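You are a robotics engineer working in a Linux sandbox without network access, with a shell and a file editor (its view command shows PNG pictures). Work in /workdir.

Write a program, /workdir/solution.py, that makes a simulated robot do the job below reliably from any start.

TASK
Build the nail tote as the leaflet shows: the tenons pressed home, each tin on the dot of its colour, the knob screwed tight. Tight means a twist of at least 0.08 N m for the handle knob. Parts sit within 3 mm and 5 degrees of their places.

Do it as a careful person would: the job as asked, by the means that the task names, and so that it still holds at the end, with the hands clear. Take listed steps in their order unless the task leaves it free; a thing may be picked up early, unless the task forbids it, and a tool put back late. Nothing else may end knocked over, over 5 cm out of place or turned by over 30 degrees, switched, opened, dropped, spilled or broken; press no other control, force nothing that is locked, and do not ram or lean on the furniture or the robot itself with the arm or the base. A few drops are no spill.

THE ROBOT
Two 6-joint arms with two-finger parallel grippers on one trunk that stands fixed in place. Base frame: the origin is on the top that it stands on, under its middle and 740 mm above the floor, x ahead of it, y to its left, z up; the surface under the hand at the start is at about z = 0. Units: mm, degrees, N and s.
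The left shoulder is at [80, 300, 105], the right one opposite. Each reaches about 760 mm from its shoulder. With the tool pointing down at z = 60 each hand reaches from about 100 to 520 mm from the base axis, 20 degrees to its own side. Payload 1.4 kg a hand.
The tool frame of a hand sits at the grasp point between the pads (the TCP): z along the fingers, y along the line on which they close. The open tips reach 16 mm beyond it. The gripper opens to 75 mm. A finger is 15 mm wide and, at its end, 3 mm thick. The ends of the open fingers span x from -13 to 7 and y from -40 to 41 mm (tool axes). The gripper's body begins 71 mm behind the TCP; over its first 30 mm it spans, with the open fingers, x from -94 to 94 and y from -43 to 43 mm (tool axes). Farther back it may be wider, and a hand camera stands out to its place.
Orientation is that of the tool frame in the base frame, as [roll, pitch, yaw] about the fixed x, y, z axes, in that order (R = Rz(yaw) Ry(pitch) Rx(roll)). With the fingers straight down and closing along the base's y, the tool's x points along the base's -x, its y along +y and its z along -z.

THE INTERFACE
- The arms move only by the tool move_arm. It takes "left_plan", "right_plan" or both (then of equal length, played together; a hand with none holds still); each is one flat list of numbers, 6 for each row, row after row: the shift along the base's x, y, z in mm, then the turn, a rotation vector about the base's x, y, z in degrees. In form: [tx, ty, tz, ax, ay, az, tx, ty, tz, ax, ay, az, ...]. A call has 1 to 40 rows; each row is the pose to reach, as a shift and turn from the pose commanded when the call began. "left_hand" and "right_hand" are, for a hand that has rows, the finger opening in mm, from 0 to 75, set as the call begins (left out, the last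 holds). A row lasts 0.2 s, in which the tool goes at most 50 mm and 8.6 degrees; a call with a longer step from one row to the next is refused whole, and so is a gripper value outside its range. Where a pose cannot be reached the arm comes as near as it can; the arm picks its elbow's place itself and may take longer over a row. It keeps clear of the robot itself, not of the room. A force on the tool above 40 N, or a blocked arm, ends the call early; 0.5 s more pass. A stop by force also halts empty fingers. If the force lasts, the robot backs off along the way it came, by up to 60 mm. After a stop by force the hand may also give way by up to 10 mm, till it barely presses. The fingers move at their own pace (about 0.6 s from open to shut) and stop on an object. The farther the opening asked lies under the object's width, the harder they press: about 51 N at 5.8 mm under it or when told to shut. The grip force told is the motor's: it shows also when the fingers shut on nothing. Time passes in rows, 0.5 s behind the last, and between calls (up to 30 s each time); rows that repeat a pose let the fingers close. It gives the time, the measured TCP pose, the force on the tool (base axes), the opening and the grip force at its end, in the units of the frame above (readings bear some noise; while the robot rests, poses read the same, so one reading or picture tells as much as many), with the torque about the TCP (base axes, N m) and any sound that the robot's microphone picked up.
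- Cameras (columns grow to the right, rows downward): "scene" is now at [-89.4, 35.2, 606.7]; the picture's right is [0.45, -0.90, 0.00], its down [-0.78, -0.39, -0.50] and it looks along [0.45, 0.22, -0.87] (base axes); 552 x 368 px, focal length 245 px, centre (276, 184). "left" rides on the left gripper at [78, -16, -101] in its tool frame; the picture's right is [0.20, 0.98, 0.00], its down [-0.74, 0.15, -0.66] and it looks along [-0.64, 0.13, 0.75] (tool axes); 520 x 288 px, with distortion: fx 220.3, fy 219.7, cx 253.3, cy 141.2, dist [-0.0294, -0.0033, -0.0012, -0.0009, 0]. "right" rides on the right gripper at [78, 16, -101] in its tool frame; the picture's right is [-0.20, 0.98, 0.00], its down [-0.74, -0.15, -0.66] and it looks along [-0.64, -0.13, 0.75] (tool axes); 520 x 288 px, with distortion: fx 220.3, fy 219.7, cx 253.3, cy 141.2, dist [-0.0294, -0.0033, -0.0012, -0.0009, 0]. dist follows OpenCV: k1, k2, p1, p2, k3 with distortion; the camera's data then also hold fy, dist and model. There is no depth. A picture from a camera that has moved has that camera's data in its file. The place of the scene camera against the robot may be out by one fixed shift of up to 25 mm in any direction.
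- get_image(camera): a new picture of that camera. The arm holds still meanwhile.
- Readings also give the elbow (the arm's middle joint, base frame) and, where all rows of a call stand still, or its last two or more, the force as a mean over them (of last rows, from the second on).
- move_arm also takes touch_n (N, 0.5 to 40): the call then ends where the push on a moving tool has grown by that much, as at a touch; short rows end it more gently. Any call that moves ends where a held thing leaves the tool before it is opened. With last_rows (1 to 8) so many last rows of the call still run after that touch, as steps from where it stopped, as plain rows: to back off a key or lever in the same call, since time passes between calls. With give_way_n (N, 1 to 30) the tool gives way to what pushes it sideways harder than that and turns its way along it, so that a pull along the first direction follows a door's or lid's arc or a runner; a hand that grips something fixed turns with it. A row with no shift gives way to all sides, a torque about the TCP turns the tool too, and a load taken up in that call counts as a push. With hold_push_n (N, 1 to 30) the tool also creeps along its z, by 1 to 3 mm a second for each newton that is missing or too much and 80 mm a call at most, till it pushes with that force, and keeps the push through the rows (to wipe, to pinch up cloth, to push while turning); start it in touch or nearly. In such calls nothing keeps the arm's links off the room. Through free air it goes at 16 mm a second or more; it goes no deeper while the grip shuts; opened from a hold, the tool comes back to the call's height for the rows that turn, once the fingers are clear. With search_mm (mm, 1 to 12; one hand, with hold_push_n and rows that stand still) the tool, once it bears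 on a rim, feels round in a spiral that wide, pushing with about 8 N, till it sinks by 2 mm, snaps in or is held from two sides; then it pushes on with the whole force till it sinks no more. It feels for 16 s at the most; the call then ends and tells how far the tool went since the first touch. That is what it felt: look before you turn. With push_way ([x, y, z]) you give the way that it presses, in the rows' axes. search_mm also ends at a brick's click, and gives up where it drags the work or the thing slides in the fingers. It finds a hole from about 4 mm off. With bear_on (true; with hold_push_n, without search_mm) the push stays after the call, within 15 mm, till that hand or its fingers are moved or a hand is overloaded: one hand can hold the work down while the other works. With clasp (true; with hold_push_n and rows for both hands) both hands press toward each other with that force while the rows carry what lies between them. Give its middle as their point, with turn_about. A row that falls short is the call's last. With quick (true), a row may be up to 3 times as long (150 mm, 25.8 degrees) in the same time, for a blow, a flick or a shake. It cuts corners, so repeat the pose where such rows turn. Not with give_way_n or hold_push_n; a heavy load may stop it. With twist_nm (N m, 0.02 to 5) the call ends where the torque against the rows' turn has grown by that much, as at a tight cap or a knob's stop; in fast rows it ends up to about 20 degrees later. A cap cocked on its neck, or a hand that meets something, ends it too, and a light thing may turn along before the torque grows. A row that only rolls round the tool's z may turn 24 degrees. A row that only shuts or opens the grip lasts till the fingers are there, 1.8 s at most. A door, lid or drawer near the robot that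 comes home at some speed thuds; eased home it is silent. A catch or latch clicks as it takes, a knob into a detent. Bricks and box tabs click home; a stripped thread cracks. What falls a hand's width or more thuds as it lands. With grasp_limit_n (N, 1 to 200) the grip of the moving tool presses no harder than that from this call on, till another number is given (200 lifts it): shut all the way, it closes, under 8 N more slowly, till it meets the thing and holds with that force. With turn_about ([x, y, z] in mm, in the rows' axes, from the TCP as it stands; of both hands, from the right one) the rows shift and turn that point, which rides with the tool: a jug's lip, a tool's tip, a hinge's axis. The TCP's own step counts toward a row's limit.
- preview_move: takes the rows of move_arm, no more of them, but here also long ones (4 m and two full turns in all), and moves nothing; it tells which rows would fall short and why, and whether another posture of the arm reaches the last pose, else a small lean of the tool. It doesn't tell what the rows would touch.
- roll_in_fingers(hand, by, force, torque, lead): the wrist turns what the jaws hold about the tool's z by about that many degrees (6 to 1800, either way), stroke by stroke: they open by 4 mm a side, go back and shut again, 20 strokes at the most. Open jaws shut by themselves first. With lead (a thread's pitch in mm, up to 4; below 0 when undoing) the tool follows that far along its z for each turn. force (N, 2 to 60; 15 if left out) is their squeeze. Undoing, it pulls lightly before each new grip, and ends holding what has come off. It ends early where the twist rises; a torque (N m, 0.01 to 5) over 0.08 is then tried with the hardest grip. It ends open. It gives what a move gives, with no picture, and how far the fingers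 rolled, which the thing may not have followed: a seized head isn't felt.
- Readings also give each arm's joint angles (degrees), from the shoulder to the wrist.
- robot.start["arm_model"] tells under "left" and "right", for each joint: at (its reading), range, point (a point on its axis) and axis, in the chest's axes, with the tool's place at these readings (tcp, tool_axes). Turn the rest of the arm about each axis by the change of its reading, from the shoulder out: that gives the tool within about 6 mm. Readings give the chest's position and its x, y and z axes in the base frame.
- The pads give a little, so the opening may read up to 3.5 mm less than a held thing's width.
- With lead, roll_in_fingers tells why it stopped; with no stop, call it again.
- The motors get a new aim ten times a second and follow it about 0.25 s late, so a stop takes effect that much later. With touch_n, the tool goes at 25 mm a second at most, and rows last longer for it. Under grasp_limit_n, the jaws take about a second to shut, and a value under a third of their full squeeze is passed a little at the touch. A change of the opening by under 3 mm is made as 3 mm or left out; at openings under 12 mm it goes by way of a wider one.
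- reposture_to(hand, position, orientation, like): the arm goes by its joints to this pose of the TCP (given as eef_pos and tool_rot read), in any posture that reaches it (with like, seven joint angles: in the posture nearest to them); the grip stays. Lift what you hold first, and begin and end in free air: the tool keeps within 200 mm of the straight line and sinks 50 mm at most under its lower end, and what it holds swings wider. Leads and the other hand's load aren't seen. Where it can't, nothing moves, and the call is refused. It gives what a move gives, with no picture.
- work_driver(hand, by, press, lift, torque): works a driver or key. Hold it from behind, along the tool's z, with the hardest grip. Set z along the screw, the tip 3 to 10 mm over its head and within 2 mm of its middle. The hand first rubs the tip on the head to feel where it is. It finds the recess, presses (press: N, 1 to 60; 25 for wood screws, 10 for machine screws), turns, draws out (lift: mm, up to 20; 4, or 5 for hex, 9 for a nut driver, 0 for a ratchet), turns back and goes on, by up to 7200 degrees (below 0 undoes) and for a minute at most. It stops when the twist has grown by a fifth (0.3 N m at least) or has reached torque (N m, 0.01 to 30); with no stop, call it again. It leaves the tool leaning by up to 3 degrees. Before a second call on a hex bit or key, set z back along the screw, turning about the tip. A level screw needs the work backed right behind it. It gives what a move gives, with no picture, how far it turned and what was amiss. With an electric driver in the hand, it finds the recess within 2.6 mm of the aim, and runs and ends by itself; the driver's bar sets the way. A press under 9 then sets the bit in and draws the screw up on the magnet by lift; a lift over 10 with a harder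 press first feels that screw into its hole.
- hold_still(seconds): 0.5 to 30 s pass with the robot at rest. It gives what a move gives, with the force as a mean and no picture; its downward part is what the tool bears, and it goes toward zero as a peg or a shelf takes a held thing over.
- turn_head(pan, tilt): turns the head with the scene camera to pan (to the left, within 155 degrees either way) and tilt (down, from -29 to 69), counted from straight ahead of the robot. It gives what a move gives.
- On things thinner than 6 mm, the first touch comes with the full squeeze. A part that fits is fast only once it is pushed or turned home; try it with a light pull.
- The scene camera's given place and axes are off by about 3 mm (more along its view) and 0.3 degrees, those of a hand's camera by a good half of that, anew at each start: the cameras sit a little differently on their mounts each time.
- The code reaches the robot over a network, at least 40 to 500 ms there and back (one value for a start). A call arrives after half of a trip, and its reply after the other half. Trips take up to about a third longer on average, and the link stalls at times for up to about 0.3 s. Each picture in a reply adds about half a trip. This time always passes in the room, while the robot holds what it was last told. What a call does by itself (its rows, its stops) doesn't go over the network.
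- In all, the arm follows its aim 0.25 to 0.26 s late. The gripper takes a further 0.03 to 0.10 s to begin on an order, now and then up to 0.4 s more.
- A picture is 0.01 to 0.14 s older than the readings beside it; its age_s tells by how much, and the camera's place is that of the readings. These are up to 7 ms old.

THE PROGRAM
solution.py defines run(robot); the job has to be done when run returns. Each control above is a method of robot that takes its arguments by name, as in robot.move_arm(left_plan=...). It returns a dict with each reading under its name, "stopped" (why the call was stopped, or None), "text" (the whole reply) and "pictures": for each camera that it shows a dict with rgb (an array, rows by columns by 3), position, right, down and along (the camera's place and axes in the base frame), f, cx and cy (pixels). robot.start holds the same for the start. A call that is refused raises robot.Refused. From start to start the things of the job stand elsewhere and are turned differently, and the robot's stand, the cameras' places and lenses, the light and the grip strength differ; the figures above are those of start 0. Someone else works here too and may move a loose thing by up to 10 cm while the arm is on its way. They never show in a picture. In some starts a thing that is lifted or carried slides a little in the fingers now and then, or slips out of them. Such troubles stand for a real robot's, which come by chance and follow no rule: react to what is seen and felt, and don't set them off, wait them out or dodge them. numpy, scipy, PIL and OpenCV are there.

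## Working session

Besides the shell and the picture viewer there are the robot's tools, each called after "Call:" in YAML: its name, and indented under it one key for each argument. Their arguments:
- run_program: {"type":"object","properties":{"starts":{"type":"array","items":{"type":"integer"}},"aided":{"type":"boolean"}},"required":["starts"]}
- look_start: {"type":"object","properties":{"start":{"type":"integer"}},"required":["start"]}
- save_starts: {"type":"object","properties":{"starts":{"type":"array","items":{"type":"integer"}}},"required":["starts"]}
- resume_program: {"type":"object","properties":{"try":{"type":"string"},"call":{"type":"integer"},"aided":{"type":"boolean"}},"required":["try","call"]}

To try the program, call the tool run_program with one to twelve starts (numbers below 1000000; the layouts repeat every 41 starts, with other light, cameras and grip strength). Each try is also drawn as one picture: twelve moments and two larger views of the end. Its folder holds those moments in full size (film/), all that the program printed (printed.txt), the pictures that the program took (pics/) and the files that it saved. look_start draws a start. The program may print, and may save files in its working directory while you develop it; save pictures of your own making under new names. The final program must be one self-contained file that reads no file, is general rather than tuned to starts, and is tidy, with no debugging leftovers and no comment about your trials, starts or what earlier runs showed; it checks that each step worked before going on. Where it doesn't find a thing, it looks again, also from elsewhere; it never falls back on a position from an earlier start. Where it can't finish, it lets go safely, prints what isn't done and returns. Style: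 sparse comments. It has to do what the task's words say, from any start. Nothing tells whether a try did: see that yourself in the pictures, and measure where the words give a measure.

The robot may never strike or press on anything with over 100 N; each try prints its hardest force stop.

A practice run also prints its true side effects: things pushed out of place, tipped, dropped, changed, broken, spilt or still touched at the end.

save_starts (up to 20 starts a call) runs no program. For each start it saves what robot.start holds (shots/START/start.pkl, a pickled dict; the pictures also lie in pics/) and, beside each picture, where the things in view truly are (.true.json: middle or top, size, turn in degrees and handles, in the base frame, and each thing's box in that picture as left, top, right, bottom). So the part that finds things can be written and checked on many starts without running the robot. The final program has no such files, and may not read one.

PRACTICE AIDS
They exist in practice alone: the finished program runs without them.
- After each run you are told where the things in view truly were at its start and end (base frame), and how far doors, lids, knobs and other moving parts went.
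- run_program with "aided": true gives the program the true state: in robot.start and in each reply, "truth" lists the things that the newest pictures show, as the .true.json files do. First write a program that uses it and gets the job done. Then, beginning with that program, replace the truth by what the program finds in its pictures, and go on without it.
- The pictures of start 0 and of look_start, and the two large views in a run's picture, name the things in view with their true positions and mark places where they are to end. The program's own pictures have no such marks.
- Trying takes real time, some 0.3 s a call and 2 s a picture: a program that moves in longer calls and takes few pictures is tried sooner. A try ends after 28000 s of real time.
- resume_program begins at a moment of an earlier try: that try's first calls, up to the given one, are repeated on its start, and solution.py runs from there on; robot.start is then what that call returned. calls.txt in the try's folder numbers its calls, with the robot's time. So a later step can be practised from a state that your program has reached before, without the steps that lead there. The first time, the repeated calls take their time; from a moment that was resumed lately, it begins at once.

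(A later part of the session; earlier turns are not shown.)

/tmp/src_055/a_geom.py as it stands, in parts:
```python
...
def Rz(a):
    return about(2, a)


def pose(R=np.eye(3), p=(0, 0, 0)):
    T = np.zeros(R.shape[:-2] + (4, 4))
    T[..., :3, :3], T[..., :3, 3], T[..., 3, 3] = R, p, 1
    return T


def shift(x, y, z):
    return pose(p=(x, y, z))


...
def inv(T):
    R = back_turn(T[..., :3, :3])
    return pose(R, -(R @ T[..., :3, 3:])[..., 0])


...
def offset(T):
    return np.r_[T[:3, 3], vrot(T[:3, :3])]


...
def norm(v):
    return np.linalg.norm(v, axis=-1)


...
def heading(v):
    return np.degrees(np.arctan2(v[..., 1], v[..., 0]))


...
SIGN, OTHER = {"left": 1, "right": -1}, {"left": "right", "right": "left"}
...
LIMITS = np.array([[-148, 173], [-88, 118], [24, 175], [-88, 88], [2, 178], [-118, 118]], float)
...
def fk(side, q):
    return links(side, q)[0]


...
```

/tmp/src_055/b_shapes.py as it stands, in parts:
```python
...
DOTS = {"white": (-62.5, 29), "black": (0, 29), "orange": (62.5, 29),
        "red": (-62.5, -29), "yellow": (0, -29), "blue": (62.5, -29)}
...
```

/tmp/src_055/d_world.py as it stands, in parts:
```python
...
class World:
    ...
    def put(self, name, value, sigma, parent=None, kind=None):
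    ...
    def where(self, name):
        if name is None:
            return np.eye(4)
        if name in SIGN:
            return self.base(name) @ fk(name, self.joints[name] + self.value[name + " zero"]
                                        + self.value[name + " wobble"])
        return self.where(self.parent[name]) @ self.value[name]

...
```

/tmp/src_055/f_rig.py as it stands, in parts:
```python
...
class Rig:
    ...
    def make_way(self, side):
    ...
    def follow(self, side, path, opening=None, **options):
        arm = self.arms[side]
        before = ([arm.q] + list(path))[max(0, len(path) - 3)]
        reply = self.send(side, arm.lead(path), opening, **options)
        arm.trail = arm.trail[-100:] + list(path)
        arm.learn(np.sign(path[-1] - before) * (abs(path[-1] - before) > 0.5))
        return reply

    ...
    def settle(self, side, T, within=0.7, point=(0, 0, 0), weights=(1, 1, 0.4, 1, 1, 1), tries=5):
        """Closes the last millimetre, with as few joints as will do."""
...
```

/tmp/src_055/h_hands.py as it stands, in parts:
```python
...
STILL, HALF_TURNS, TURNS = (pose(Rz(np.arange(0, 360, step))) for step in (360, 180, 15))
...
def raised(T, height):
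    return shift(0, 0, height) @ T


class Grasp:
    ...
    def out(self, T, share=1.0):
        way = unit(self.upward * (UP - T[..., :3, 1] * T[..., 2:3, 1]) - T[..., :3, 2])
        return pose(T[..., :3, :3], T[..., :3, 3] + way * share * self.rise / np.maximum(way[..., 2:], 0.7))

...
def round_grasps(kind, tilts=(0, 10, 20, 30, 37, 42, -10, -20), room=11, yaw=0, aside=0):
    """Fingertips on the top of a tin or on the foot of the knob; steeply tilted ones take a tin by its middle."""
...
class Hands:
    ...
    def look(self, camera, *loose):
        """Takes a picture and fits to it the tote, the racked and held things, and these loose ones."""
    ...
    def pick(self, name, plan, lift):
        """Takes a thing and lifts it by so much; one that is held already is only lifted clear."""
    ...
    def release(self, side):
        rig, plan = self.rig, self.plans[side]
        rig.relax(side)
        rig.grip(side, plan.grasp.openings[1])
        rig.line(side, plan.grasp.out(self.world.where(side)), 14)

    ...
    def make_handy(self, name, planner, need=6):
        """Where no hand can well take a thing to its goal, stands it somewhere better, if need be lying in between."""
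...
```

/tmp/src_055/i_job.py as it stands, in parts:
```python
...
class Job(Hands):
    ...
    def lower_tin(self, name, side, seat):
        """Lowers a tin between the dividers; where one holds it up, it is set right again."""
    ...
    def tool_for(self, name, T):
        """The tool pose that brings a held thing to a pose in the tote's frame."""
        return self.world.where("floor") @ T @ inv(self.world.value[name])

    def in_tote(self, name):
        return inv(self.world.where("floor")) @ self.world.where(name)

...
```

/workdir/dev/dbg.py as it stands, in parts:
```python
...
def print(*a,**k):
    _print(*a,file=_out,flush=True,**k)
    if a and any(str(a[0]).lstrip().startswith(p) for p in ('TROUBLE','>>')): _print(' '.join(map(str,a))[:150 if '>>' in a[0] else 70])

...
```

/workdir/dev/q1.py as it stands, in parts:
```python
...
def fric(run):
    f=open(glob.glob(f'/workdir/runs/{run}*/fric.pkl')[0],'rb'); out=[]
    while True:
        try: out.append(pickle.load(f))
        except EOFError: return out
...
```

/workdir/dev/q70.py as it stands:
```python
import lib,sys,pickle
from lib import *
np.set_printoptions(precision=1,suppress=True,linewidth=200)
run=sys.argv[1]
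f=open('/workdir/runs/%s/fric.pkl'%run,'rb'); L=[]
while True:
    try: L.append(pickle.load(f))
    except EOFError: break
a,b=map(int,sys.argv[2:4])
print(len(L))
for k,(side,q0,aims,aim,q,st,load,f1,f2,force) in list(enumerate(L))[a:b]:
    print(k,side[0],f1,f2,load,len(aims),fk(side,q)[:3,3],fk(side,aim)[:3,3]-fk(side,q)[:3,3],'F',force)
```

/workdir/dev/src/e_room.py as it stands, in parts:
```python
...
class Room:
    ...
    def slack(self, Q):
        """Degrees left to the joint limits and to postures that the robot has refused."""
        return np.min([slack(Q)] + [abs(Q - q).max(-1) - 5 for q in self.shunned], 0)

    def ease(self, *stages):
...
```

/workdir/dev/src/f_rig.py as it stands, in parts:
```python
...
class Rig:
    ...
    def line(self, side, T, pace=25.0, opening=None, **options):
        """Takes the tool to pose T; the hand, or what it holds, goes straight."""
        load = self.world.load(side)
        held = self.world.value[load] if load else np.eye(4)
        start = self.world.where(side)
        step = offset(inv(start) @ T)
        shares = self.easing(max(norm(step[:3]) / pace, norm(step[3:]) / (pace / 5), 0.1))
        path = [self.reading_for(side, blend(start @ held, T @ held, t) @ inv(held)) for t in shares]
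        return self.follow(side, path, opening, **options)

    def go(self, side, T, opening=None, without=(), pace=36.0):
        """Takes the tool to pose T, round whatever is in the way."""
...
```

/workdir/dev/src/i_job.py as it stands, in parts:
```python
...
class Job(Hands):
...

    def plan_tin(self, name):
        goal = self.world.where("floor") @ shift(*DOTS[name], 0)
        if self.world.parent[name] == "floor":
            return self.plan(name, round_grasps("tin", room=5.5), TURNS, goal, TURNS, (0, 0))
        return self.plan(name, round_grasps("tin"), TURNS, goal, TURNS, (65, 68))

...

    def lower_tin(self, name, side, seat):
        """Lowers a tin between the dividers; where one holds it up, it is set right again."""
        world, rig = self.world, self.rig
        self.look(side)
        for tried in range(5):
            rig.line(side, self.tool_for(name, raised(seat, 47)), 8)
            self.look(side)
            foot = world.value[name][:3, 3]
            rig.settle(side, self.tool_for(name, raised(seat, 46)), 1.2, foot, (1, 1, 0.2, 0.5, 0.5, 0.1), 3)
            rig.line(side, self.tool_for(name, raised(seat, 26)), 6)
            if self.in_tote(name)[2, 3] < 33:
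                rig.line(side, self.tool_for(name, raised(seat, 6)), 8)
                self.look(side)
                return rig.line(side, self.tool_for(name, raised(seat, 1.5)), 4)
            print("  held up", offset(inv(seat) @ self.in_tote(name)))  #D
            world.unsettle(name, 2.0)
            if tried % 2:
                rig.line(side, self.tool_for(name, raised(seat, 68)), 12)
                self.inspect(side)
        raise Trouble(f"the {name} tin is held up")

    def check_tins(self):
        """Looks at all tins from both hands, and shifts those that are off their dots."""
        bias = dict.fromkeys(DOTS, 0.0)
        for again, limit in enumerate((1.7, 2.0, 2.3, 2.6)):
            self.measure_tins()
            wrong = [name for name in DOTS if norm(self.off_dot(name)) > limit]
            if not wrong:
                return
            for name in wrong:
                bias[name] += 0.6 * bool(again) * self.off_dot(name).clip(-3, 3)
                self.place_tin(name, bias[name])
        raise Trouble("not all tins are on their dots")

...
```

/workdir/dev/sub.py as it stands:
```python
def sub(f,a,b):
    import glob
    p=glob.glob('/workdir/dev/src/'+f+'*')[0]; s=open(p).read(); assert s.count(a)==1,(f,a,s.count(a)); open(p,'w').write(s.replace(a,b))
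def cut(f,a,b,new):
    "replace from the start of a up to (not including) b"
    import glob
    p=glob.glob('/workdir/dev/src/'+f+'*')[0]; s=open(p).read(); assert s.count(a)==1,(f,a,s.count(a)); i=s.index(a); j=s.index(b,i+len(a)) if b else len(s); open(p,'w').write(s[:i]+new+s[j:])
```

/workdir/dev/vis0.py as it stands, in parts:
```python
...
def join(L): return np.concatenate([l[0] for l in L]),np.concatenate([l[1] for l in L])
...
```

View /tmp/a.png

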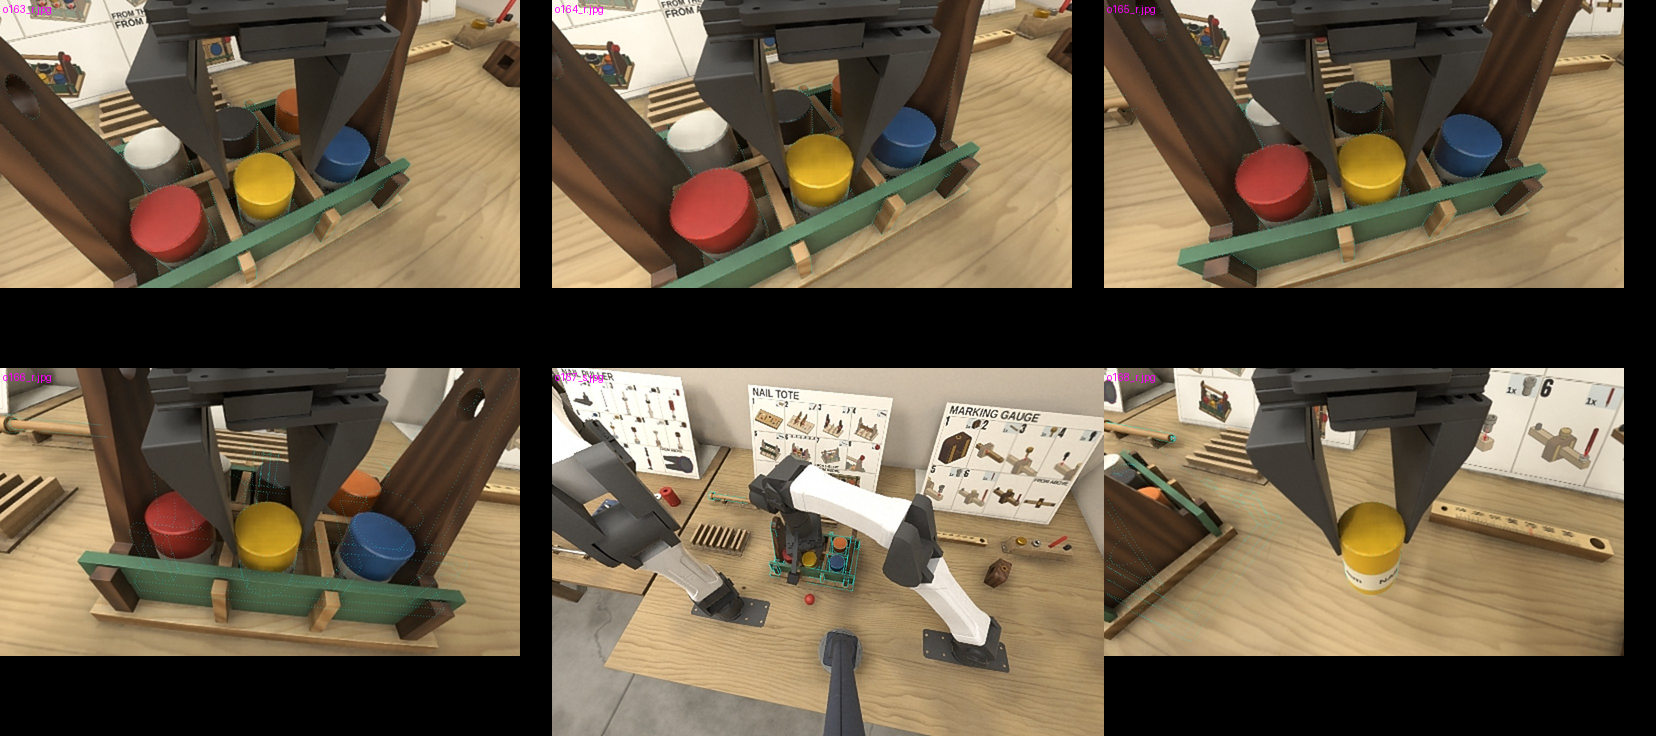

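```bash
cd /workdir/dev; python3 q70.py 055_start60 0 594 | awk '/yellow/{c++} {print}' | grep -n "" | sed -n '395,440p' | cut -d: -f2- | cut -c1-150
```

```text
393 r settle place_tin black 2 [289.   89.4  82.8] [-3.1  1.9 -7.9] F [ 0.4  0.3 -0.1]
394 r relax release None 2 [289.9  89.   83.4] [-0.6  1.5  4.1] F [1.2 2.2 0. ]
395 r grip grip None 4 [290.2  88.7  83.3] [-0.9  1.8  4.2] F [-0.3 -1.2  0. ]
396 r follow line None 5 [289.9  84.  109.9] [ 1.8 -0.5 -5. ] F [-4.6 -5.8 -2.8]
397 r follow go None 26 [ 241.  -531.1  235.4] [-6.3  1.5 -9.2] F [-0.3 -0.4  1.7]
398 l follow go None 30 [302.9  42.2 107.3] [-4.4 -4.1 -8.5] F [-0.4  1.6  2.1]
399 l follow line None 4 [298.2  39.1  94.7] [-4.4 -4.7  4.5] F [ 3.6 -1.1  0.6]
400 l settle take None 2 [298.7  36.3  95.4] [-3.7 -3.4  5. ] F [ 4.2 -1.7  1.6]
401 l follow line None 5 [294.2  30.9  71.9] [-2.5  1.2 -9.9] F [ 1.1 -0.1  1. ]
402 l settle take None 2 [297.4  30.6  72. ] [-1.5  0.5  4.1] F [ 3.9 -0.7  0.5]
403 l settle take None 2 [295.   29.8  73.7] [-6.2 -3.2  5.7] F [ 4.4 -1.9  0. ]
404 l grip grip None 4 [295.2  29.3  73.9] [-6.4 -2.7  5.5] F [ 4.2 -1.4 -0.2]
405 l follow line orange 1 [293.7  30.4  75.9] [-1.1 -6.7 15.5] F [ 0.6  1.1 -4.1]
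406 l settle place_tin orange 2 [295.3  31.1  76.7] [ 3.  -4.  12.2] F [-0.7  1.1 -3.5]
407 l relax release None 2 [295.7  31.5  76.4] [ 0.1 -2.8  4.3] F [-0.9  0.5 -1.5]
408 l grip grip None 4 [295.8  31.5  76.5] [-0.  -2.8  4.2] F [ 0.   0.9 -0.6]
409 l follow line None 5 [299.7  40.  104.7] [ 3.5 -1.7 15.1] F [-0.5 -0.9 -1.9]
410 l follow go None 30 [235.4 525.5 233.3] [-4.  -0.4  8.4] F [ 0.6  0.3 -1.7]
411 r follow go None 25 [232.5  88.4 111.8] [-4.6  6.1 -2.2] F [-2.6 -5.6 -2.2]
412 r follow line None 4 [229.3  90.9  99.4] [-4.5  4.1 11.1] F [2.9 4.5 1.3]
413 r settle take None 2 [228.3  92.7 102.7] [-0.5  8.8 18.4] F [ 1.7  2.1 -1.3]
414 r settle take None 2 [230.4  92.5 103.6] [ 1.8  5.6 16.7] F [-0.2  0.2 -3.3]
415 r settle take None 2 [228.8  93.5 104.6] [-2.2  7.7 17.7] F [ 0.1  0.  -1.5]
416 r follow line None 5 [229.7  91.6  78.7] [-0.5  2.6  9.5] F [3.8 5.9 1.7]
417 r settle take None 2 [228.3  93.5  80.8] [-2.   8.3 17.6] F [ 2.2  1.1 -1.9]
418 r settle take None 2 [230.2  93.5  80.5] [ 2.7  7.  16. ] F [ 0.6 -0.3 -2.3]
419 r grip grip None 4 [230.3  93.6  80.7] [ 2.6  6.9 15.8] F [ 1.1 -0.3  0.4]
420 r follow line yellow 1 [230.1  92.4  80.7] [-0.5  2.3 18.5] F [ 1.1  0.  -1.8]
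421 r settle place_tin yellow 2 [223.4  96.6  80.1] [-18.7   3.4  -3.7] F [ 0.  -5.3 -0.9]
422 r settle place_tin yellow 2 [223.2  97.7  79.8] [-25.7   1.8  -8.3] F [ 0.8 -5.5  1.6]
423 r settle place_tin yellow 2 [219.7  99.1  80.3] [-44.2   3.1 -15.9] F [ 5.9 -7.6  5.3]
424 r settle place_tin yellow 2 [203.3 106.4  80.2] [-36.1   3.5 -20.3] F [ 3.3 -6.2  6.1]
425 r settle place_tin yellow 2 [202.3 108.1  79.7] [-24.2   6.5 -31.4] F [ 3.5 -8.2  8.7]
426 r settle place_tin yellow 2 [194.9 117.2  80. ] [-29.4  11.9 -31. ] F [ 3.  -9.3  8.1]
427 r follow line yellow 6 [206.  170.9  84.6] [ 2.1  4.3 13.7] F [2.  5.4 1.6]
428 r follow go yellow 17 [ 253.1 -156.5  122. ] [ 0.3 -0.2  3.5] F [2.3 1.8 0. ]
429 r follow line yellow 1 [ 253.5 -156.6  121.7] [-0.1 -0.1  3.8] F [2.8 1.2 0.1]
430 r follow go yellow 7 [ 250.3 -140.   122.3] [-6.7 -0.7 -3.4] F [ 0.1 -0.7  0.4]
431 r follow line yellow 7 [ 249.6 -139.2   61. ] [-0.2 -0.6 -3.6] F [ 0.  -0.1  1. ]
432 r follow line yellow 4 [ 250.8 -137.5   59.2] [-3.9  1.7 -8. ] F [1.2 0.  7. ]
433 r relax put_down yellow 2 [ 251.3 -138.4   59.3] [-0.9  0.8  1.9] F [-0.6  0.5  0.8]
434 r relax release None 2 [ 251.6 -138.8   59.3] [-0.7  0.3  2. ] F [-0.1  1.2  0.5]
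435 r grip grip None 4 [ 251.4 -138.9   59.5] [-0.5  0.4  1.8] F [ 0.   0.5 -0.2]
436 r follow line None 5 [ 251.2 -140.7   86.7] [ 2.5  0.3 11.1] F [ 0.4  0.7 -2.2]
437 r follow go None 6 [ 243.7 -148.3   94.9] [0.2 3.1 1.2] F [2.4 0.9 1.8]
438 r follow line None 4 [ 247.2 -144.5   81.8] [-0.6  0.4 -5. ] F [ 0.  -0.1  2. ]
```

```bash
cd /workdir/dev; cat > q71.py <<'E'
import lib,sys,pickle
from lib import *
np.set_printoptions(precision=1,suppress=True,linewidth=200)
f=open('/workdir/runs/055_start60/fric.pkl','rb'); L=[]
while True:
    try: L.append(pickle.load(f))
    except EOFError: break
for k in (420,421,426,427):
    side,q0,aims,aim,q,st,load,f1,f2,force=L[k]
    print(k,'q0',q0,'aim0',st[2],'end',q)
    for a in aims: print('   ',a,fk(side,a)[:3,3])
E
python3 q71.py; sed -n '575,580p' ../runs/055_start60/calls.txt; sed -n 1,175p src/d_world.py
```

```text
420 q0 [59.9 36.6 66.8 75.1 87.5 77.1] aim0 [60.2 35.1 65.6 74.7 88.  77.7] end [59.9 36.6 66.8 75.4 87.7 77.2]
    [60.2 35.1 64.9 76.9 88.  77.7] [229.6  94.7  99.2]
421 q0 [59.9 36.6 66.8 75.4 87.7 77.2] aim0 [60.2 35.1 64.9 76.9 88.  77.7] end [60.7 38.7 63.6 77.5 86.8 74.2]
    [61.8 40.9 61.9 79.9 83.3 72.9] [204.7 100.   76.4]
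    [61.8 40.9 61.9 79.9 83.3 72.9] [204.7 100.   76.4]
426 q0 [66.6 47.8 47.6 87.6 92.5 61. ] aim0 [69.  52.3 47.5 87.3 90.1 60.7] end [69.  49.7 43.7 88.3 94.6 56.8]
    [71.4 54.3 43.4 92.  90.1 56.9] [159.5 111.   53.4]
    [71.4 54.3 43.4 92.  90.1 56.9] [159.5 111.   53.4]
427 q0 [69.  49.7 43.7 88.3 94.6 56.8] aim0 [71.4 54.3 43.4 87.3 90.1 56.9] end [68.8 57.5 28.  86.3 90.7 55.5]
    [71.4 51.4 40.7 91.  90.1 56.9] [164.3 125.3  82.7]
    [71.4 52.4 36.6 94.1 90.1 56.9] [164.2 125.1  92.1]
    [71.4 54.2 30.8 98.1 90.1 56.9] [164.1 124.9 102.5]
    [ 68.5  57.7  21.7 103.8  90.1  55.7] [185.4 117.7 112.6]
    [ 68.5  61.5  12.5 109.2  90.1  55.7] [184.7 115.8 118.5]
    [ 68.5  57.6  12.5 109.5  90.1  55.7] [183.7 113.2 146.2]
575 936.9 s move_arm
576 937.0 s get_image
577 942.9 s move_arm
578 944.7 s move_arm
579 950.3 s move_arm
580 950.4 s get_image
# ---------------------------------------------------------------- what is known

class World:
    """A Kalman filter over the poses of all things and the errors of arms and cameras.

    Each node has six unknowns. A thing's pose is kept in the frame of its parent: the table (None),
    the floor of the tote, or the hand that holds it.
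    """

    PLAY = np.array([0.2, 0.05, 0.0, 0.04, 0.13, 0.15])
    WOBBLE = np.array([0.15, 0.12, 0.12, 0.15, 0.2, 0.2])

    def __init__(self):
        self.index, self.P = {}, np.zeros((0, 0))
        self.value, self.parent, self.kind = {}, {}, {}
        self.joints, self.opening, self.mount, self.tone = {}, {}, {}, {}
        self.shunned, self.body = {side: [] for side in SIGN}, dict(BODY)
        self.put("head", np.eye(4), [11, 11, 11, 0, 0, 0])
        self.put("scene", np.eye(4), [2, 2, 4, 0.35, 0.35, 0.35])
        for side in SIGN:
            self.put(side + " base", np.eye(4), [14, 8, 3, 0.9, 0.9, 0.5])
            self.put(side + " camera", np.eye(4), [1.3, 1.3, 2.3, 0.15, 0.15, 0.15])
            self.put(side + " zero", np.zeros(6), [0.8, 0.8, 1.2, 2.8, 1.8, 1.8])
            self.put(side + " wobble", np.zeros(6), self.WOBBLE)

    def put(self, name, value, sigma, parent=None, kind=None):
        if name not in self.index:
            self.index[name] = slice(len(self.P), len(self.P) + 6)
            self.P = np.pad(self.P, (0, 6))
        i = self.index[name]
        self.P[i], self.P[:, i] = 0, 0
        self.value[name], self.parent[name] = value, parent
        self.doubt(name, sigma)
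        if kind:
            self.kind[name] = kind

    def doubt(self, name, sigma):
        i = self.index[name]
        self.P[i, i] += np.diag(np.square(sigma)) + 1e-6 * np.eye(6)

    def doubt_in_hand(self, name, sigma):
        """Adds doubt along and about the axes of the tool that holds the thing."""
        i, T = self.index[name], self.value[name]
        A = np.array([offset(inv(T) @ nudge(0.01 * e) @ T) / 0.01 for e in np.eye(6)]).T * sigma
        self.P[i, i] += A @ A.T

    def solids(self):
        things = [(name, SHAPES[kind], self.where(name)) for name, kind in self.kind.items()]
        return things + [(name, solid, self.where("racks") @ T) for name, solid, T in FIXTURES if "racks" in self.index]

    def load(self, side):
        return next((name for name in self.kind if self.parent[name] == side), None)

    def arm_moved(self, side, q, lag, opening):
        """New joint readings: the part of the error that belongs to one posture fades."""
        joints = q + sag(side, q) - self.PLAY * np.tanh(3 * lag)
        if side in self.joints:
            moved = abs(joints - self.joints[side])
            keep = np.exp(-np.minimum(moved, 0.5) / 2 - moved.max() / 25)
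            i = self.index[side + " wobble"]
            self.P[i] *= keep[:, None]
            self.P[:, i] *= keep
            self.doubt(side + " wobble", self.WOBBLE * np.sqrt(1 - keep ** 2))
            self.value[side + " wobble"] = self.value[side + " wobble"] * keep
        self.joints[side], self.opening[side] = joints, opening

    def base(self, side):
        at = shift(*arm_base(side))
        return at @ self.value[side + " base"] @ inv(at)

    def where(self, name):
        if name is None:
            return np.eye(4)
        if name in SIGN:
            return self.base(name) @ fk(name, self.joints[name] + self.value[name + " zero"]
                                        + self.value[name + " wobble"])
        return self.where(self.parent[name]) @ self.value[name]

    def eye(self, view):
        if view.camera == "scene":
            return self.value["head"] @ view.read @ self.value["scene"]
        return self.where(view.camera) @ self.mount[view.camera] @ self.value[view.camera + " camera"]

    def chain(self, name):
        if name in SIGN:
            return [name + " base", name + " zero", name + " wobble"]
        return [name] + self.chain(self.parent[name]) if name else []

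    def correct(self, name, d):
        v = self.value[name]
        self.value[name] = v + d if v.ndim == 1 else v @ nudge(d)

    def slope(self, nodes, function):
        """How a pose, given by function, shifts and turns for each unknown."""
        A, back = np.zeros((6, len(self.P))), inv(function())
        for name in set(nodes):
            kept = self.value[name]
            for k in range(6):
                self.correct(name, np.eye(6)[k] * 0.01)
                A[:, self.index[name].start + k] = offset(function() @ back) / 0.01
                self.value[name] = kept
        return A

    def outlines(self, view, names):
        back = inv(self.eye(view))
        blockers = [(solid, back @ T) for _, solid, T in self.solids()]
        outlines = {name: Outline(view, SHAPES[self.kind[name]], back @ self.where(name), blockers) for name in names}
        return {name: outline for name, outline in outlines.items() if outline.weight.sum() > 6}

    def observe(self, view, names, surprises=()):
        """Fits the edges of these things to the picture. Returns, for each, the share that matched.

        A surprise is a thing that may have moved more than the filter expects; it has to earn its place.
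        """
        seen = self.outlines(view, names)
        if not seen:
            return {}
        calm, fits = self.P, [EdgeFit(self, view, seen)]
        for name in surprises:
            moved = [k for k in seen if name in self.chain(k)]
            if moved:
                self.P = calm.copy()
                self.unsettle(name, 5.0)
                fits.append(EdgeFit(self, view, seen))
                fits[-1].score -= 5 + 0.04 * sum(seen[k].weight.sum() for k in moved)
        self.P = calm
        shares = self.accept(max(fits, key=lambda fit: fit.score), 0.3)
        tote = {name: seen[name].weight.sum() for name in self.family("floor") if name in seen}
        if sum(tote.values()) > 100:
            shares["tote"] = sum(shares.get(name, 0) * weight for name, weight in tote.items()) / sum(tote.values())
        return shares

    def family(self, name):
        """A thing and all that it carries."""
        return [other for other in self.kind if name in self.chain(other)]

    def weigh(self, name, poses, views):
        """Tries other poses for a thing on some views and takes one that fits far better. Returns how far it went."""
        start, parent, best = self.where(name), self.parent[name], (-np.inf, None)
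        for T in [start, *poses]:
            trial, score = copy.deepcopy(self), 10 * (T is start)
            trial.put(name, inv(self.where(parent)) @ T, np.zeros(6), parent)
            trial.unsettle(name, 3.0)
            for view in views:
                seen = trial.outlines(view, self.family(name))
                if seen:
                    fit = EdgeFit(trial, view, seen)
                    score += fit.score - 0.25 * fit.weight.sum()
                    trial.accept(fit, 0.3)
            best = max(best, (score, self if T is start else trial), key=lambda b: b[0])
        self.value, self.P = best[1].value, best[1].P
        return self.distance(name, start)

    def distance(self, name, T):
        """How far any corner of a thing is from where it would be at pose T."""
        corners = SHAPES[self.kind[name]].corners
        return norm(apply(T, corners) - apply(self.where(name), corners)).max()

    def pushes(self, view, name):
        """The few poses on the table, round a thing's own, at which its edges and those it carries match best."""
        start, found = self.value[name], []
        steps = np.array([[x, y, 0] for x in range(-120, 121, 5) for y in range(-120, 121, 5)], float)
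        for yaw in range(-70, 71, 5):
            self.value[name] = start @ pose(Rz(yaw))
            outlines = self.outlines(view, self.family(name)).values()
            if outlines:
                P, ahead, weight = (np.concatenate([getattr(o, k) for o in outlines]) for k in ("points", "ahead", "weight"))
                i = np.searchsorted(np.cumsum(weight), np.linspace(0, weight.sum() - 0.01, 300))
                normal = unit(view.pixel(ahead[i]) - view.pixel(P[i]))[:, ::-1] * [-1, 1]
                match = view.edginess(view.pixel(P[i] + (steps @ self.eye(view)[:3, :3])[:, None]), normal, 1.0).mean(1)
                found.append((match.max(), shift(*steps[match.argmax()]) @ self.value[name]))
        self.value[name] = start
        return [T for _, T in sorted(found, key=lambda f: -f[0])[:5]]

    def unsettle(self, name, size):
```

```bash
cd /workdir/dev; ls ../runs/055_start41 | grep -v "^[so][0-9]" | head -30; cat > q72.py <<'E'
import lib,sys,pickle,re
from lib import *
np.set_printoptions(precision=1,suppress=True,linewidth=200)
E=[]
for d in sorted(glob.glob('/workdir/runs/05[45]_start*')):
    if not os.path.exists(d+'/log.txt'): continue
    L=[l for l in open(d+'/log.txt')]
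    t=[l for l in L if l.startswith('  tins')]
    s=[l for l in L if l.startswith('  set')]
    v=[l for l in L if 'verdict' in l]
    if not t: continue
    P=[np.array([[float(x) for x in m.split()] for m in re.findall(r'\[([^\]]*)\]',l)]) for l in t]
    tv=dict(zip(v[0].split()[2::2],v[0].split()[3::2]))
    print(d[-11:],len(s)-6,*[norm(p) for p in P],'true',[tv.get(n[:3]) for n in DOTS])
E
python3 q72.py
```

```text
calls.txt
ck_blacktin.pkl
ck_bluetin.pkl
ck_cross1.pkl
ck_cross2.pkl
ck_done.pkl
ck_end1.pkl
ck_end2.pkl
ck_findingtheparts.pkl
ck_floor.pkl
ck_knob.pkl
ck_long.pkl
ck_orangetin.pkl
ck_redtin.pkl
ck_rod.pkl
ck_side1.pkl
ck_side2.pkl
ck_tinsontheirdots.pkl
ck_whitetin.pkl
ck_yellowtin.pkl
film
film.png
fric.pkl
h140.pkl
log.txt
pics
printed.txt
solution.py
054_start43 3 [1.9 0.4 2.5 1.4 1.7 1.5] [1.1 0.4 1.5 1.4 1.2 1.4] true ['0.9', '0.4', '1.2', '0.8', '1.1', '1.4']
054_start44 1 [0.8 1.5 0.9 1.1 1.8 1.1] [0.7 1.5 1.  1.1 0.2 1.1] true ['0.5', '1.1', '0.7', '1.5', '0.1', '0.5']
054_start45 2 [5.4 0.7 0.4 2.5 0.4 0.5] [0.9 0.8 0.4 1.2 0.4 0.6] true ['0.7', '1.6', '0.8', '1.1', '1.0', '1.4']
054_start47 1 [1.4 1.6 2.1 1.4 0.6 0.8] [1.4 1.6 1.7 1.3 0.7 0.8] true ['1.2', '1.7', '1.2', '2.1', '1.2', '0.9']
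054_start55 1 [0.5 0.4 0.4 1.3 1.8 0.5] [0.6 0.4 0.5 1.4 0.6 0.5] true ['1.3', '0.9', '0.9', '2.1', '0.2', '1.0']
054_start57 3 [1.2 3.5 2.  2.1 0.6 1.3] [0.9 1.7 0.6 1.8 0.5 1.3] true ['1.4', '1.5', '0.9', '1.8', '0.1', '1.6']
054_start61 1 [2.3 0.5 0.1 0.6 1.5 1.3] [0.9 0.5 0.1 0.6 1.3 1.2] true ['0.7', '0.7', '0.7', '1.6', '1.7', '2.0']
054_start66 4 [2.5 0.6 1.7 1.3 1.2 1.7] [3.8 0.5 1.7 1.4 1.1 0.7] [0.4 0.5 1.6 1.5 1.2 0.6] true ['0.6', '1.2', '1.0', '0.4', '0.7', '0.9']
055_start41 0 [0.4 0.9 0.7 0.5 0.  0.7] true ['0.6', '1.3', '0.4', '1.0', '1.0', '0.7']
055_start42 2 [2.  0.9 1.  2.3 0.7 0.8] [0.9 0.9 0.9 0.4 0.7 0.8] true ['0.7', '1.1', '1.1', '0.6', '1.4', '0.3']
055_start46 0 [1.4 0.6 0.9 1.1 0.4 1. ] true ['1.4', '1.3', '0.5', '1.5', '1.3', '1.4']
055_start49 2 [0.2 2.6 0.8 2.1 1.3 0.7] [0.3 1.3 0.8 1.7 1.5 0.8] true ['0.7', '0.4', '1.3', '1.6', '1.1', '0.2']
055_start50 2 [3.  1.2 3.1 0.4 1.3 0.8] [1.2 1.2 0.3 0.4 1.4 0.8] true ['1.9', '1.0', '0.5', '0.9', '1.4', '1.0']
055_start51 1 [0.9 1.2 0.5 3.  0.8 0.6] [1.1 1.1 0.8 1.3 0.8 0.6] true ['0.7', '1.9', '1.7', '1.0', '1.1', '1.3']
055_start53 3 [0.7 3.1 3.3 2.2 1.1 0.2] [0.8 1.3 1.7 0.5 1.3 0.3] true ['1.1', '2.6', '1.2', '1.2', '2.0', '0.2']
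055_start58 0 [0.9 1.4 0.4 0.7 1.3 1.1] true ['2.2', '2.3', '0.8', '1.5', '1.3', '1.4']
055_start59 1 [2.4 0.5 0.9 0.3 0.5 0.6] [1.8 0.5 0.9 0.4 0.5 0.6] true ['1.0', '0.5', '0.1', '1.3', '1.1', '1.1']
055_start60 5 [1.9 3.4 1.8 1.3 1.9 1.9] [1.  0.7 0.3 0.9 0.3 2.1] [0.8 0.9 0.3 1.  0.3 1.9] true ['0.8', '0.1', '0.3', '0.3', '0.1', '1.9']
055_start62 0 [0.8 0.3 0.5 0.9 0.5 0.6] true ['1.0', '0.4', '0.2', '1.2', '0.6', '1.0']
055_start63 3 [3.2 0.8 1.6 0.6 0.8 1.1] [3.3 0.8 1.6 0.5 0.7 1.2] [3.5 0.9 1.7 0.6 0.6 1.2] [2.2 0.9 1.7 0.5 0.6 1.2] true ['2.2', '1.1', '2.2', '0.1', '0.4', '2.0']
```

```bash
cd /workdir/runs; awk '/CK tins on/,/CK rod/' 055_start63/log.txt | grep -v "^  see\|grip" | cut -c1-130; awk '/CK white/,/CK black/' 055_start63/log.txt | grep -v "^  see\|grip" | cut -c1-130; cd ../dev; cat > q73.py <<'E'
import lib,sys,pickle,re
from lib import *
np.set_printoptions(precision=1,suppress=True,linewidth=200)
# first placement: estimate at release (b), estimate after release, and the final measure
rows=[]
for d in sorted(glob.glob('/workdir/runs/05[45]_start*')):
    if not os.path.exists(d+'/log.txt'): continue
    L=[l for l in open(d+'/log.txt')]
    last={}; name=None
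    for l in L:
        if l.startswith('  tin '): side,ease,cost=l.split()[1:4]
        if l.startswith('  pick'): name=l.split()[1]
        if l.startswith('  set'):
            b,a=[np.array([float(x) for x in m.split()]) for m in re.findall(r'\[([^\]]*)\]',l)]
            last[name]=(side,float(cost),b,a,again if 'again' in dir() else 0)
        if l.startswith('== CK floor'): again=0
        if l.startswith('  tins'):
            P=dict(zip(DOTS,np.array([[float(x) for x in m.split()] for m in re.findall(r'\[([^\]]*)\]',l)])))
            for n,v in last.items(): rows.append((n,*v,P[n],d[-2:]))
            last={}; again+=1
for n in DOTS:
  for side in SIGN:
    R=[r for r in rows if r[0]==n and r[1]==side]
    if R:
        P=np.array([r[6] for r in R]); A=np.array([r[4] for r in R])
        print(n,side,len(R),'tilt',np.mean([r[2] for r in R]).round(),'mean',P.mean(0),'sd',P.std(0),'after-release est',A.mean(0),A.std(0),'z',np.mean([r[3][2] for r in R]).round(1))
E
python3 q73.py
```

```text
== CK tins on their dots call 477 pic 134 t 802.2
  tins [2.6 1.8] [-0.5  0.6] [-1.5  0.5] [-0.5 -0.3] [-0.7 -0.3] [ 0.9 -0.7]
  tin right 12.0 52.0
  pick white right [ -5.6   5.1 -20.9] [ 2.3 -0.4  2.3] [-0.7 -1.6 -3.1] 12.0
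  set [-0.4  0.1  3.4 -0.9  0.1 17.4] [2.7 1.7]
  tins [3.  1.3] [-0.4  0.7] [-1.5  0.6] [-0.5 -0.2] [-0.7 -0.2] [ 1.1 -0.5]
  tin right 11.9 52.0
  pick white right [ -4.5   5.9 -22.8] [ 2.4 -1.7  1.2] [ 0.7 -1.  -1.3] 11.9
  set [ 0.1 -0.2  2.6 -0.3 -0.6 16.5] [-1.3 -1.1]
  tins [-2.3 -2.6] [-0.3  0.8] [-1.5  0.7] [-0.5 -0.3] [-0.6 -0.1] [ 1.1 -0.5]
  tin right 9.5 52.0
  pick white right [ -6.1   3.8 -25.9] [ 2.7 -1.7  1.3] [ 0.5 -0.8 -0.2] 9.5
  set [ 0.2 -0.6  2.5  0.2 -0.1 -4. ] [1.6 2.6]
  tins [1.1 1.9] [-0.3  0.8] [-1.5  0.7] [-0.5 -0.1] [-0.6  0. ] [ 1.1 -0.5]
== CK rod call 585 pic 164 t 1017.9
== CK white tin call 301 pic 87 t 521.4
  make way left
  tin right 11.9 37.0
  pick white right [  4.8   5.2 -22.2] [-0.3 -0.7 -0.1] [-0.3 -0.7 -0.1] 11.9
  set [ 0.1  0.5  0.9 -0.3  1.  -0.4] [1.3 1.6]
== CK black tin call 331 pic 94 t 565.6
white right 32 tilt 44.0 mean [ 0.1 -0.2] sd [1.5 1.5] after-release est [0.8 0.5] [1.  1.2] z 1.3
black left 1 tilt 0.0 mean [-0.2 -0.5] sd [0. 0.] after-release est [-0.1 -0.5] [0. 0.] z 1.2
black right 23 tilt 21.0 mean [-0.5 -0.1] sd [1.  1.2] after-release est [-0.  -0.1] [1.  1.1] z 1.3
orange left 27 tilt 41.0 mean [ 0.3 -0.5] sd [1.1 0.9] after-release est [0.1 0.1] [1.1 0.8] z 1.3
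red left 7 tilt 21.0 mean [ 0.1 -0.8] sd [0.7 0.8] after-release est [ 0.1 -0.6] [0.6 0.7] z 2.3
red right 19 tilt 39.0 mean [-1.1 -0.2] sd [0.6 1. ] after-release est [-0.5 -0.2] [0.6 0.8] z 1.1
yellow left 2 tilt 0.0 mean [-0.8  0.2] sd [0.2 0.4] after-release est [-0.6  0. ] [0.2 0.4] z 1.1
yellow right 22 tilt 12.0 mean [-0.3 -0.1] sd [0.6 0.9] after-release est [ 0.3 -0.2] [0.6 0.9] z 1.4
blue left 19 tilt 38.0 mean [0.2 0.2] sd [0.7 0.8] after-release est [ 0.1 -0.1] [0.7 0.8] z 1.2
blue right 3 tilt 5.0 mean [-0.1 -0.4] sd [0.8 0.4] after-release est [ 0.5 -0.8] [0.8 0.3] z 1.1
```

```bash
cd /workdir/dev; cat > q74.py <<'E'
import lib,sys,pickle,collections
from lib import *
np.set_printoptions(precision=1,suppress=True,linewidth=200)
for d in sorted(glob.glob('/workdir/runs/05[45]_start*')):
    if not os.path.exists(d+'/fric.pkl'): continue
    f=open(d+'/fric.pkl','rb'); k=0; out=[]
    while True:
        try: side,q0,aims,aim,q,st,load,f1,f2,force=pickle.load(f)
        except EOFError: break
        b=np.maximum(LIMITS[:,0]-aims,aims-LIMITS[:,1]).max(0)
        if b.max()>1.0: out.append('%d %s %s %s j%d %.0f'%(k,side[0],f2,load,b.argmax(),b.max()))
        k+=1
    print(d[-11:],len(out),'; '.join(out[:9]))
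E
python3 q74.py
```

```text
054_start43 0 
054_start44 0 
054_start45 0 
054_start47 0 
054_start48 0 
054_start52 0 
054_start54 0 
054_start55 2 145 l line end 1 j3 1; 159 l line None j3 3
054_start57 0 
054_start61 0 
054_start66 12 79 l go None j3 3; 93 l enter_tenon cross 2 j3 2; 94 l enter_tenon cross 2 j3 1; 115 l go None j3 3; 183 l go None j3 1; 184 l press_home None j3 1; 185 l press_home None j3 1; 186 l press_home None j3 1; 191 l line None j3 1
055_start41 0 
055_start42 1 451 l line None j3 2
055_start46 0 
055_start49 0 
055_start50 5 93 l go cross 2 j3 3; 100 l enter_tenon cross 2 j3 2; 101 l enter_tenon cross 2 j3 2; 234 l go None j3 1; 303 l go side 2 j3 2
055_start51 0 
055_start53 0 
055_start58 0 
055_start59 0 
055_start60 3 425 r place_tin yellow j3 2; 426 r place_tin yellow j3 4; 427 r line yellow j3 21
055_start62 0 
055_start63 0 
```

```bash
cd /workdir/dev; cat > _e.py <<'E'
from sub import *
sub('e_room','''        """Degrees left to the joint limits and to postures that the robot has refused."""
''','''        """Degrees left to the joint limits and to postures that the robot has refused."""
        Q = Q - self.zero
''')
sub('f_rig','''        """Takes the tool to pose T; the hand, or what it holds, goes straight."""''','''        """Takes the tool to pose T, as far as the joints allow; the hand, or what it holds, goes straight."""''')
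sub('f_rig','''        return self.follow(side, path, opening, **options)

    def go(''','''        path = list(itertools.takewhile(lambda q: abs(q - q.clip(*LIMITS.T)).max() < 5, path))
        return self.follow(side, path or [self.arms[side].q], opening, **options)

    def go(''')
cut('i_job','    def plan_tin(self, name):','    def lower_tin(','''    def in_compartment(self, name):
        parent = self.world.parent[name]
        return parent == "floor" or parent and norm(self.in_tote(name)[:3, 3] - [*DOTS[name], 0]) < 12

    def plan_tin(self, name):
        goal = self.world.where("floor") @ shift(*DOTS[name], 0)
        if self.in_compartment(name):
            return self.plan(name, round_grasps("tin", room=5.5), TURNS, goal, TURNS, (0, 0))
        return self.plan(name, round_grasps("tin"), TURNS, goal, TURNS, (65, 68))

    def set_tin(self, name):
        if self.world.parent[name] != "floor":
            self.place_tin(name)

    def place_tin(self, name, bias=(0, 0)):
        """Carries a tin to its dot, or shifts it there within its compartment."""
        world, rig, inside = self.world, self.rig, self.in_compartment(name)
        if not inside:
            self.make_handy(name, lambda: self.plan_tin(name))
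        plan = self.plan_tin(name)
        side, dot = plan.side, shift(*np.subtract(DOTS[name], bias), 0)
        rig.make_way(side)
        print("  tin", side, round(plan.ease, 1), plan.grasp.cost * 15)  #D
        if not inside:
            self.pick(name, plan, 65)
            self.go(side, self.tool_for(name, raised(dot @ plan.turn_to, 68)))
            self.lower_tin(name, side, dot @ plan.turn_to)
        elif world.parent[name] == "floor":
            self.pick(name, plan, 4)
        seat = dot @ pose(Rz(heading(self.in_tote(name)[:, 0])))
        for _ in range(4):
            self.look(side)
            foot = world.value[name][:3, 3]
            if rig.settle(side, self.tool_for(name, raised(seat, 1.5)), 1.0, foot, (1, 1, 0.35, 0.3, 0.3, 0.08), 3):
                break
        b = offset(inv(seat) @ self.in_tote(name))  #D
        world.put(name, shift(*self.in_tote(name)[:2, 3], 0), [1.5, 1.5, 0.1, 0.1, 0.1, 0], "floor")
        self.release(side)
        self.look(side)
        print("  set", b, world.value[name][:2, 3] - DOTS[name])  #D

''')
sub('i_job','(1.7, 2.0, 2.3, 2.6)','(1.6, 1.8, 2.0, 2.2, 2.4)')
E
python3 _e.py; cat q61.py; cat reach.py | head -40; sed -n 1,110p src/g_find.py
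```

```text
from dry import *
def state(run,k):
    j,w=dry(0); j.park('left'); j.park('right'); r=replay(run,k)[0]
    for n in r.index:
        if 'wobble' not in n: w.put(n,r.value[n],[1]*6,r.parent[n],r.kind.get(n))
    j.park('left'); j.park('right'); j.backdrop=True; LOG.clear()
    return j,w
if __name__=='__main__':
  for run,k,name in (('054_start52',145,'red'),('054_start66',219,'knob')):
    j,w=state(run,k); here=w.where(name); print(offset(here),offset(w.value['left base']),offset(w.value['right base']))
    for side in SIGN:
        U=j.usable(name,side,all_grasps(w.kind[name]),here,TURNS,65); U.sort(key=lambda p:-p.ease)
        print(side,len(U),[('%.1f c%.1f tilt%.0f'%(p.ease,p.grasp.cost,np.degrees(np.arccos(-p.grasp.G[2,2]))*np.sign(-p.grasp.G[2,0]))) for p in U[:6]])
        rf=j.grasp_room(name,side,50); res=[]
        for g in all_grasps(w.kind[name]):
            Q=rf.joints(np.array(g.stages(here@TURNS,65)))
            for i in range(24):
                G=rf.gaps(Q[:,i],True).min(1); s=3*rf.slack(Q[:,i]).min()-3
                res.append((min(s,G[0],2.7+.45*G[1],G[2],2*G[3]),s,*G,np.degrees(np.arccos(-g.G[2,2]))*np.sign(-g.G[2,0]),i*15))
        print(np.array(sorted(res,reverse=True)[:5]).round(1))
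    t0=time.time(); j.make_handy(name,(lambda:j.plan_tin(name)) if name!='knob' else j.plan_knob); print(LOG,time.time()-t0)
from dry import *
import sys
name=sys.argv[1]
j,w=dry(0); j.park('left'); j.park('right')
for k in list(w.kind):
    w.put(k,shift(0,0,-500),[1]*6)
w.put('racks',shift(0,0,-900),[1]*6)
G=all_grasps(w.kind[name])
ys=range(-460,461,20)
print('    ',' '.join('%3d'%(y//10) for y in ys))
for x in range(220,-81,-20):
    row=[]
    for y in ys:
        best=(-99,'')
        if mount_gaps(np.array([x,y,10.]))>-8:
          for side in SIGN:
            if norm(np.array([x,y,0])-arm_base(side))>640: continue
            rf=functools.cache(functools.partial(j.grasp_room,name,side))
            for g in G:
                e=rf(g.openings[0]).ease(*g.stages(shift(x,y,0)@TURNS,65)).max()
                best=max(best,(e,side[0]))
                if best[0]>=20: break
        row.append('  .' if best[0]<-90 else '  X' if best[0]<0 else '%2d%s'%(min(best[0],20),best[1]))
    print('%4d'%x,' '.join(row),flush=True)
# ---------------------------------------------------------------- finding things

# Red, green and blue as shares of the bare table's, which takes out the light's colour and strength.
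PAINT = {"red": (1.12, 0.49, 0.57), "yellow": (1.33, 1.25, 0.52), "blue": (0.39, 0.67, 1.28),
         "orange": (1.31, 0.86, 0.54), "white": (1.39, 1.58, 1.98), "black": (0.37, 0.41, 0.54),
         "knob": (1.08, 0.52, 0.63), "side": (0.26, 0.42, 0.41), "end": (0.5, 0.45, 0.47), "slot": (0.5, 0.5, 0.5)}
BEECH, LABEL = (1.12, 1.08, 1.05), (1.3, 1.5, 1.85)
LIGHTS = ((1, 1, 1), (0.8, 0.76, 0.7), (0.62, 0.56, 0.48))


def paint_of(name):
    return PAINT.get(name.split()[0], None if name == "floor" else BEECH) or (1.15, 1.15, 1.15)


def shade(ratio):
    return np.log(ratio) @ np.array([[0.14, 1, 0.5], [0.14, -1, 0.5], [0.14, 0, -1]], np.float32)


class Survey:
    """A picture spread out on level planes over the table, as if seen from straight above."""

    STEP = 2.5
    GRID = np.stack(np.meshgrid(np.arange(-120, 720, STEP), np.arange(-480, 520, STEP), indexing="ij"), -1)

    def __init__(self, world, view):
        self.world, self.view, self.eye = world, view, world.eye(view)
        self.bare = 1.0
        colours, seen = self.level(0)
        seen &= (abs(self.GRID - [250, -30]) < [330, 330]).all(-1)
        if view.camera not in world.tone:
            world.tone[view.camera] = np.median(colours[seen], 0)
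        tone = world.tone[view.camera]
        seen &= norm(shade(colours / tone)) < 0.22
        self.bare = np.median(colours[seen], 0) if seen.sum() > 50 else tone

    def level(self, height):
        P = apply(inv(self.eye), np.dstack([self.GRID, np.full(self.GRID.shape[:2], height)]))
        uv = self.view.pixel(P)
        seen = (self.view.sample(self.view.free, uv) > 0) & (P[..., 2] > 30) & (norm(P) < 4 * (self.eye[2, 3] - height))
        return (self.view.sample(self.view.rgb, uv).astype(np.float32) + 8) / self.bare, seen

    @staticmethod
    def likeness(colours, name):
        """From 0 to 1: how like a paint each colour is, with or without gloss on it."""
        paints = [shade(PAINT[name] + gloss * np.array(PAINT["white"])) for gloss in (0, 0.07, 0.15, 0.24)]
        return np.exp(-np.min([np.square(shade(colours) - paint).sum(-1) for paint in paints], 0) / 0.07)

    def stencil(self, size, yaw, *patches):
        """A square of the plane with these outlines, turned by yaw, filled with their values."""
        n = int(size / 2 / self.STEP)
        image = np.zeros((2 * n + 1, 2 * n + 1, np.size(patches[0][1])), np.float32)
        for loop, value in patches:
            corners = (loop @ Rz(yaw)[:2, :2].T / self.STEP + n)[:, ::-1]
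            cv2.fillPoly(image, [np.round(corners * 16).astype(np.int32)], np.atleast_1d(value).tolist(), shift=4)
        return image

    def best(self, scores, yaws, height):
        k, *cell = np.unravel_index(np.argmax(scores), np.shape(scores))
        return pose(Rz(yaws[k]), [*self.GRID[tuple(cell)], height]), scores[k][tuple(cell)]

    def floor(self):
        """The best place for the floor's pattern of dots and slots, and how well it matches."""
        colours, seen = self.level(FLOOR_TOP)
        image = (shade(colours) * seen[..., None]).astype(np.float32)
        image = (image - cv2.GaussianBlur(image, (0, 0), 6)) * seen[..., None]
        marks = [(circle(11, *at), shade(PAINT[name])) for name, at in DOTS.items()]
        marks += [(slot, shade(PAINT["slot"])) for slot in SLOTS]
        yaws, scores = np.arange(-180, 180, 5), []
        for yaw in yaws:
            inside = self.stencil(260, yaw, (rectangle(225, 120), 1))
            pattern = cv2.GaussianBlur(self.stencil(260, yaw, *marks), (0, 0), 1.2)
            pattern = (pattern - cv2.GaussianBlur(pattern, (0, 0), 6)) * inside
            match = sum(cv2.filter2D(image[..., k], -1, pattern[..., k]) for k in range(3))
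            energy = cv2.filter2D(np.square(image).sum(-1), -1, inside)
            scores.append(match / np.sqrt((np.maximum(energy, 0) + 5) * np.square(pattern).sum()))
        return self.best(scores, yaws, FLOOR_TOP)

    def racks(self):
        """The best place for the two green sides in their rack, and how well it matches."""
        colours, seen = self.level(44)
        green = (self.likeness(colours, "side") * seen).astype(np.float32)
        yaws, scores = np.arange(-20, 21, 4), []
        for yaw in yaws:
            pattern = self.stencil(340, yaw, (rectangle(110, 270, 46), -1), (rectangle(76, 230, 46), 1))
            scores.append(cv2.filter2D(green, -1, pattern) / (pattern > 0).sum())
        return self.best(scores, yaws, 0)

    def hidden(self, name):
        top = apply(self.world.where(name), [[0, 0, SHAPES[self.world.kind[name]].box[1, 2]]])
        return any(solid.hides(apply(inv(T), self.eye[:3, 3]), apply(inv(T), top))[0] for _, solid, T in self.world.solids())

    def shows(self, name):
        """Whether the top of a tin or of the knob has its colour where it is thought to be."""
        radius, height = (9, 16) if name == "knob" else (15, TIN_HEIGHT)
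        top = np.c_[np.r_[circle(radius, n=12), circle(radius / 2, n=6)], np.full(18, height)]
        uv = self.view.pixel(apply(inv(self.eye) @ self.world.where(name), top))
        uv = uv[self.view.sample(self.view.free, uv) > 0]
        return len(uv) < 4 or self.likeness((self.view.sample(self.view.rgb, uv) + 8.0) / self.bare, name).mean() > 0.25

    def round_thing(self, name):
        """The best place for a tin's lid or the knob: a disc of its colour, in the open, with an edge all round."""
        radius, height = (14, 12) if name == "knob" else (TIN_RADIUS, TIN_HEIGHT)
        colours, seen = self.level(height)
        seen &= norm(self.GRID - self.eye[:2, 3]) < 1.8 * (self.eye[2, 3] - height)
        disc = self.stencil(60, 0, (circle(radius - 5), 1))
        score = cv2.filter2D((self.likeness(colours, name) * seen).astype(np.float32), -1, disc / disc.sum())
        rim = []
        for way in circle(1, n=16):
            inner, outer = (np.roll(shade(colours), tuple(-np.round(way * r / self.STEP).astype(int)), (0, 1))
                            for r in (radius - 5, radius + 4))
```

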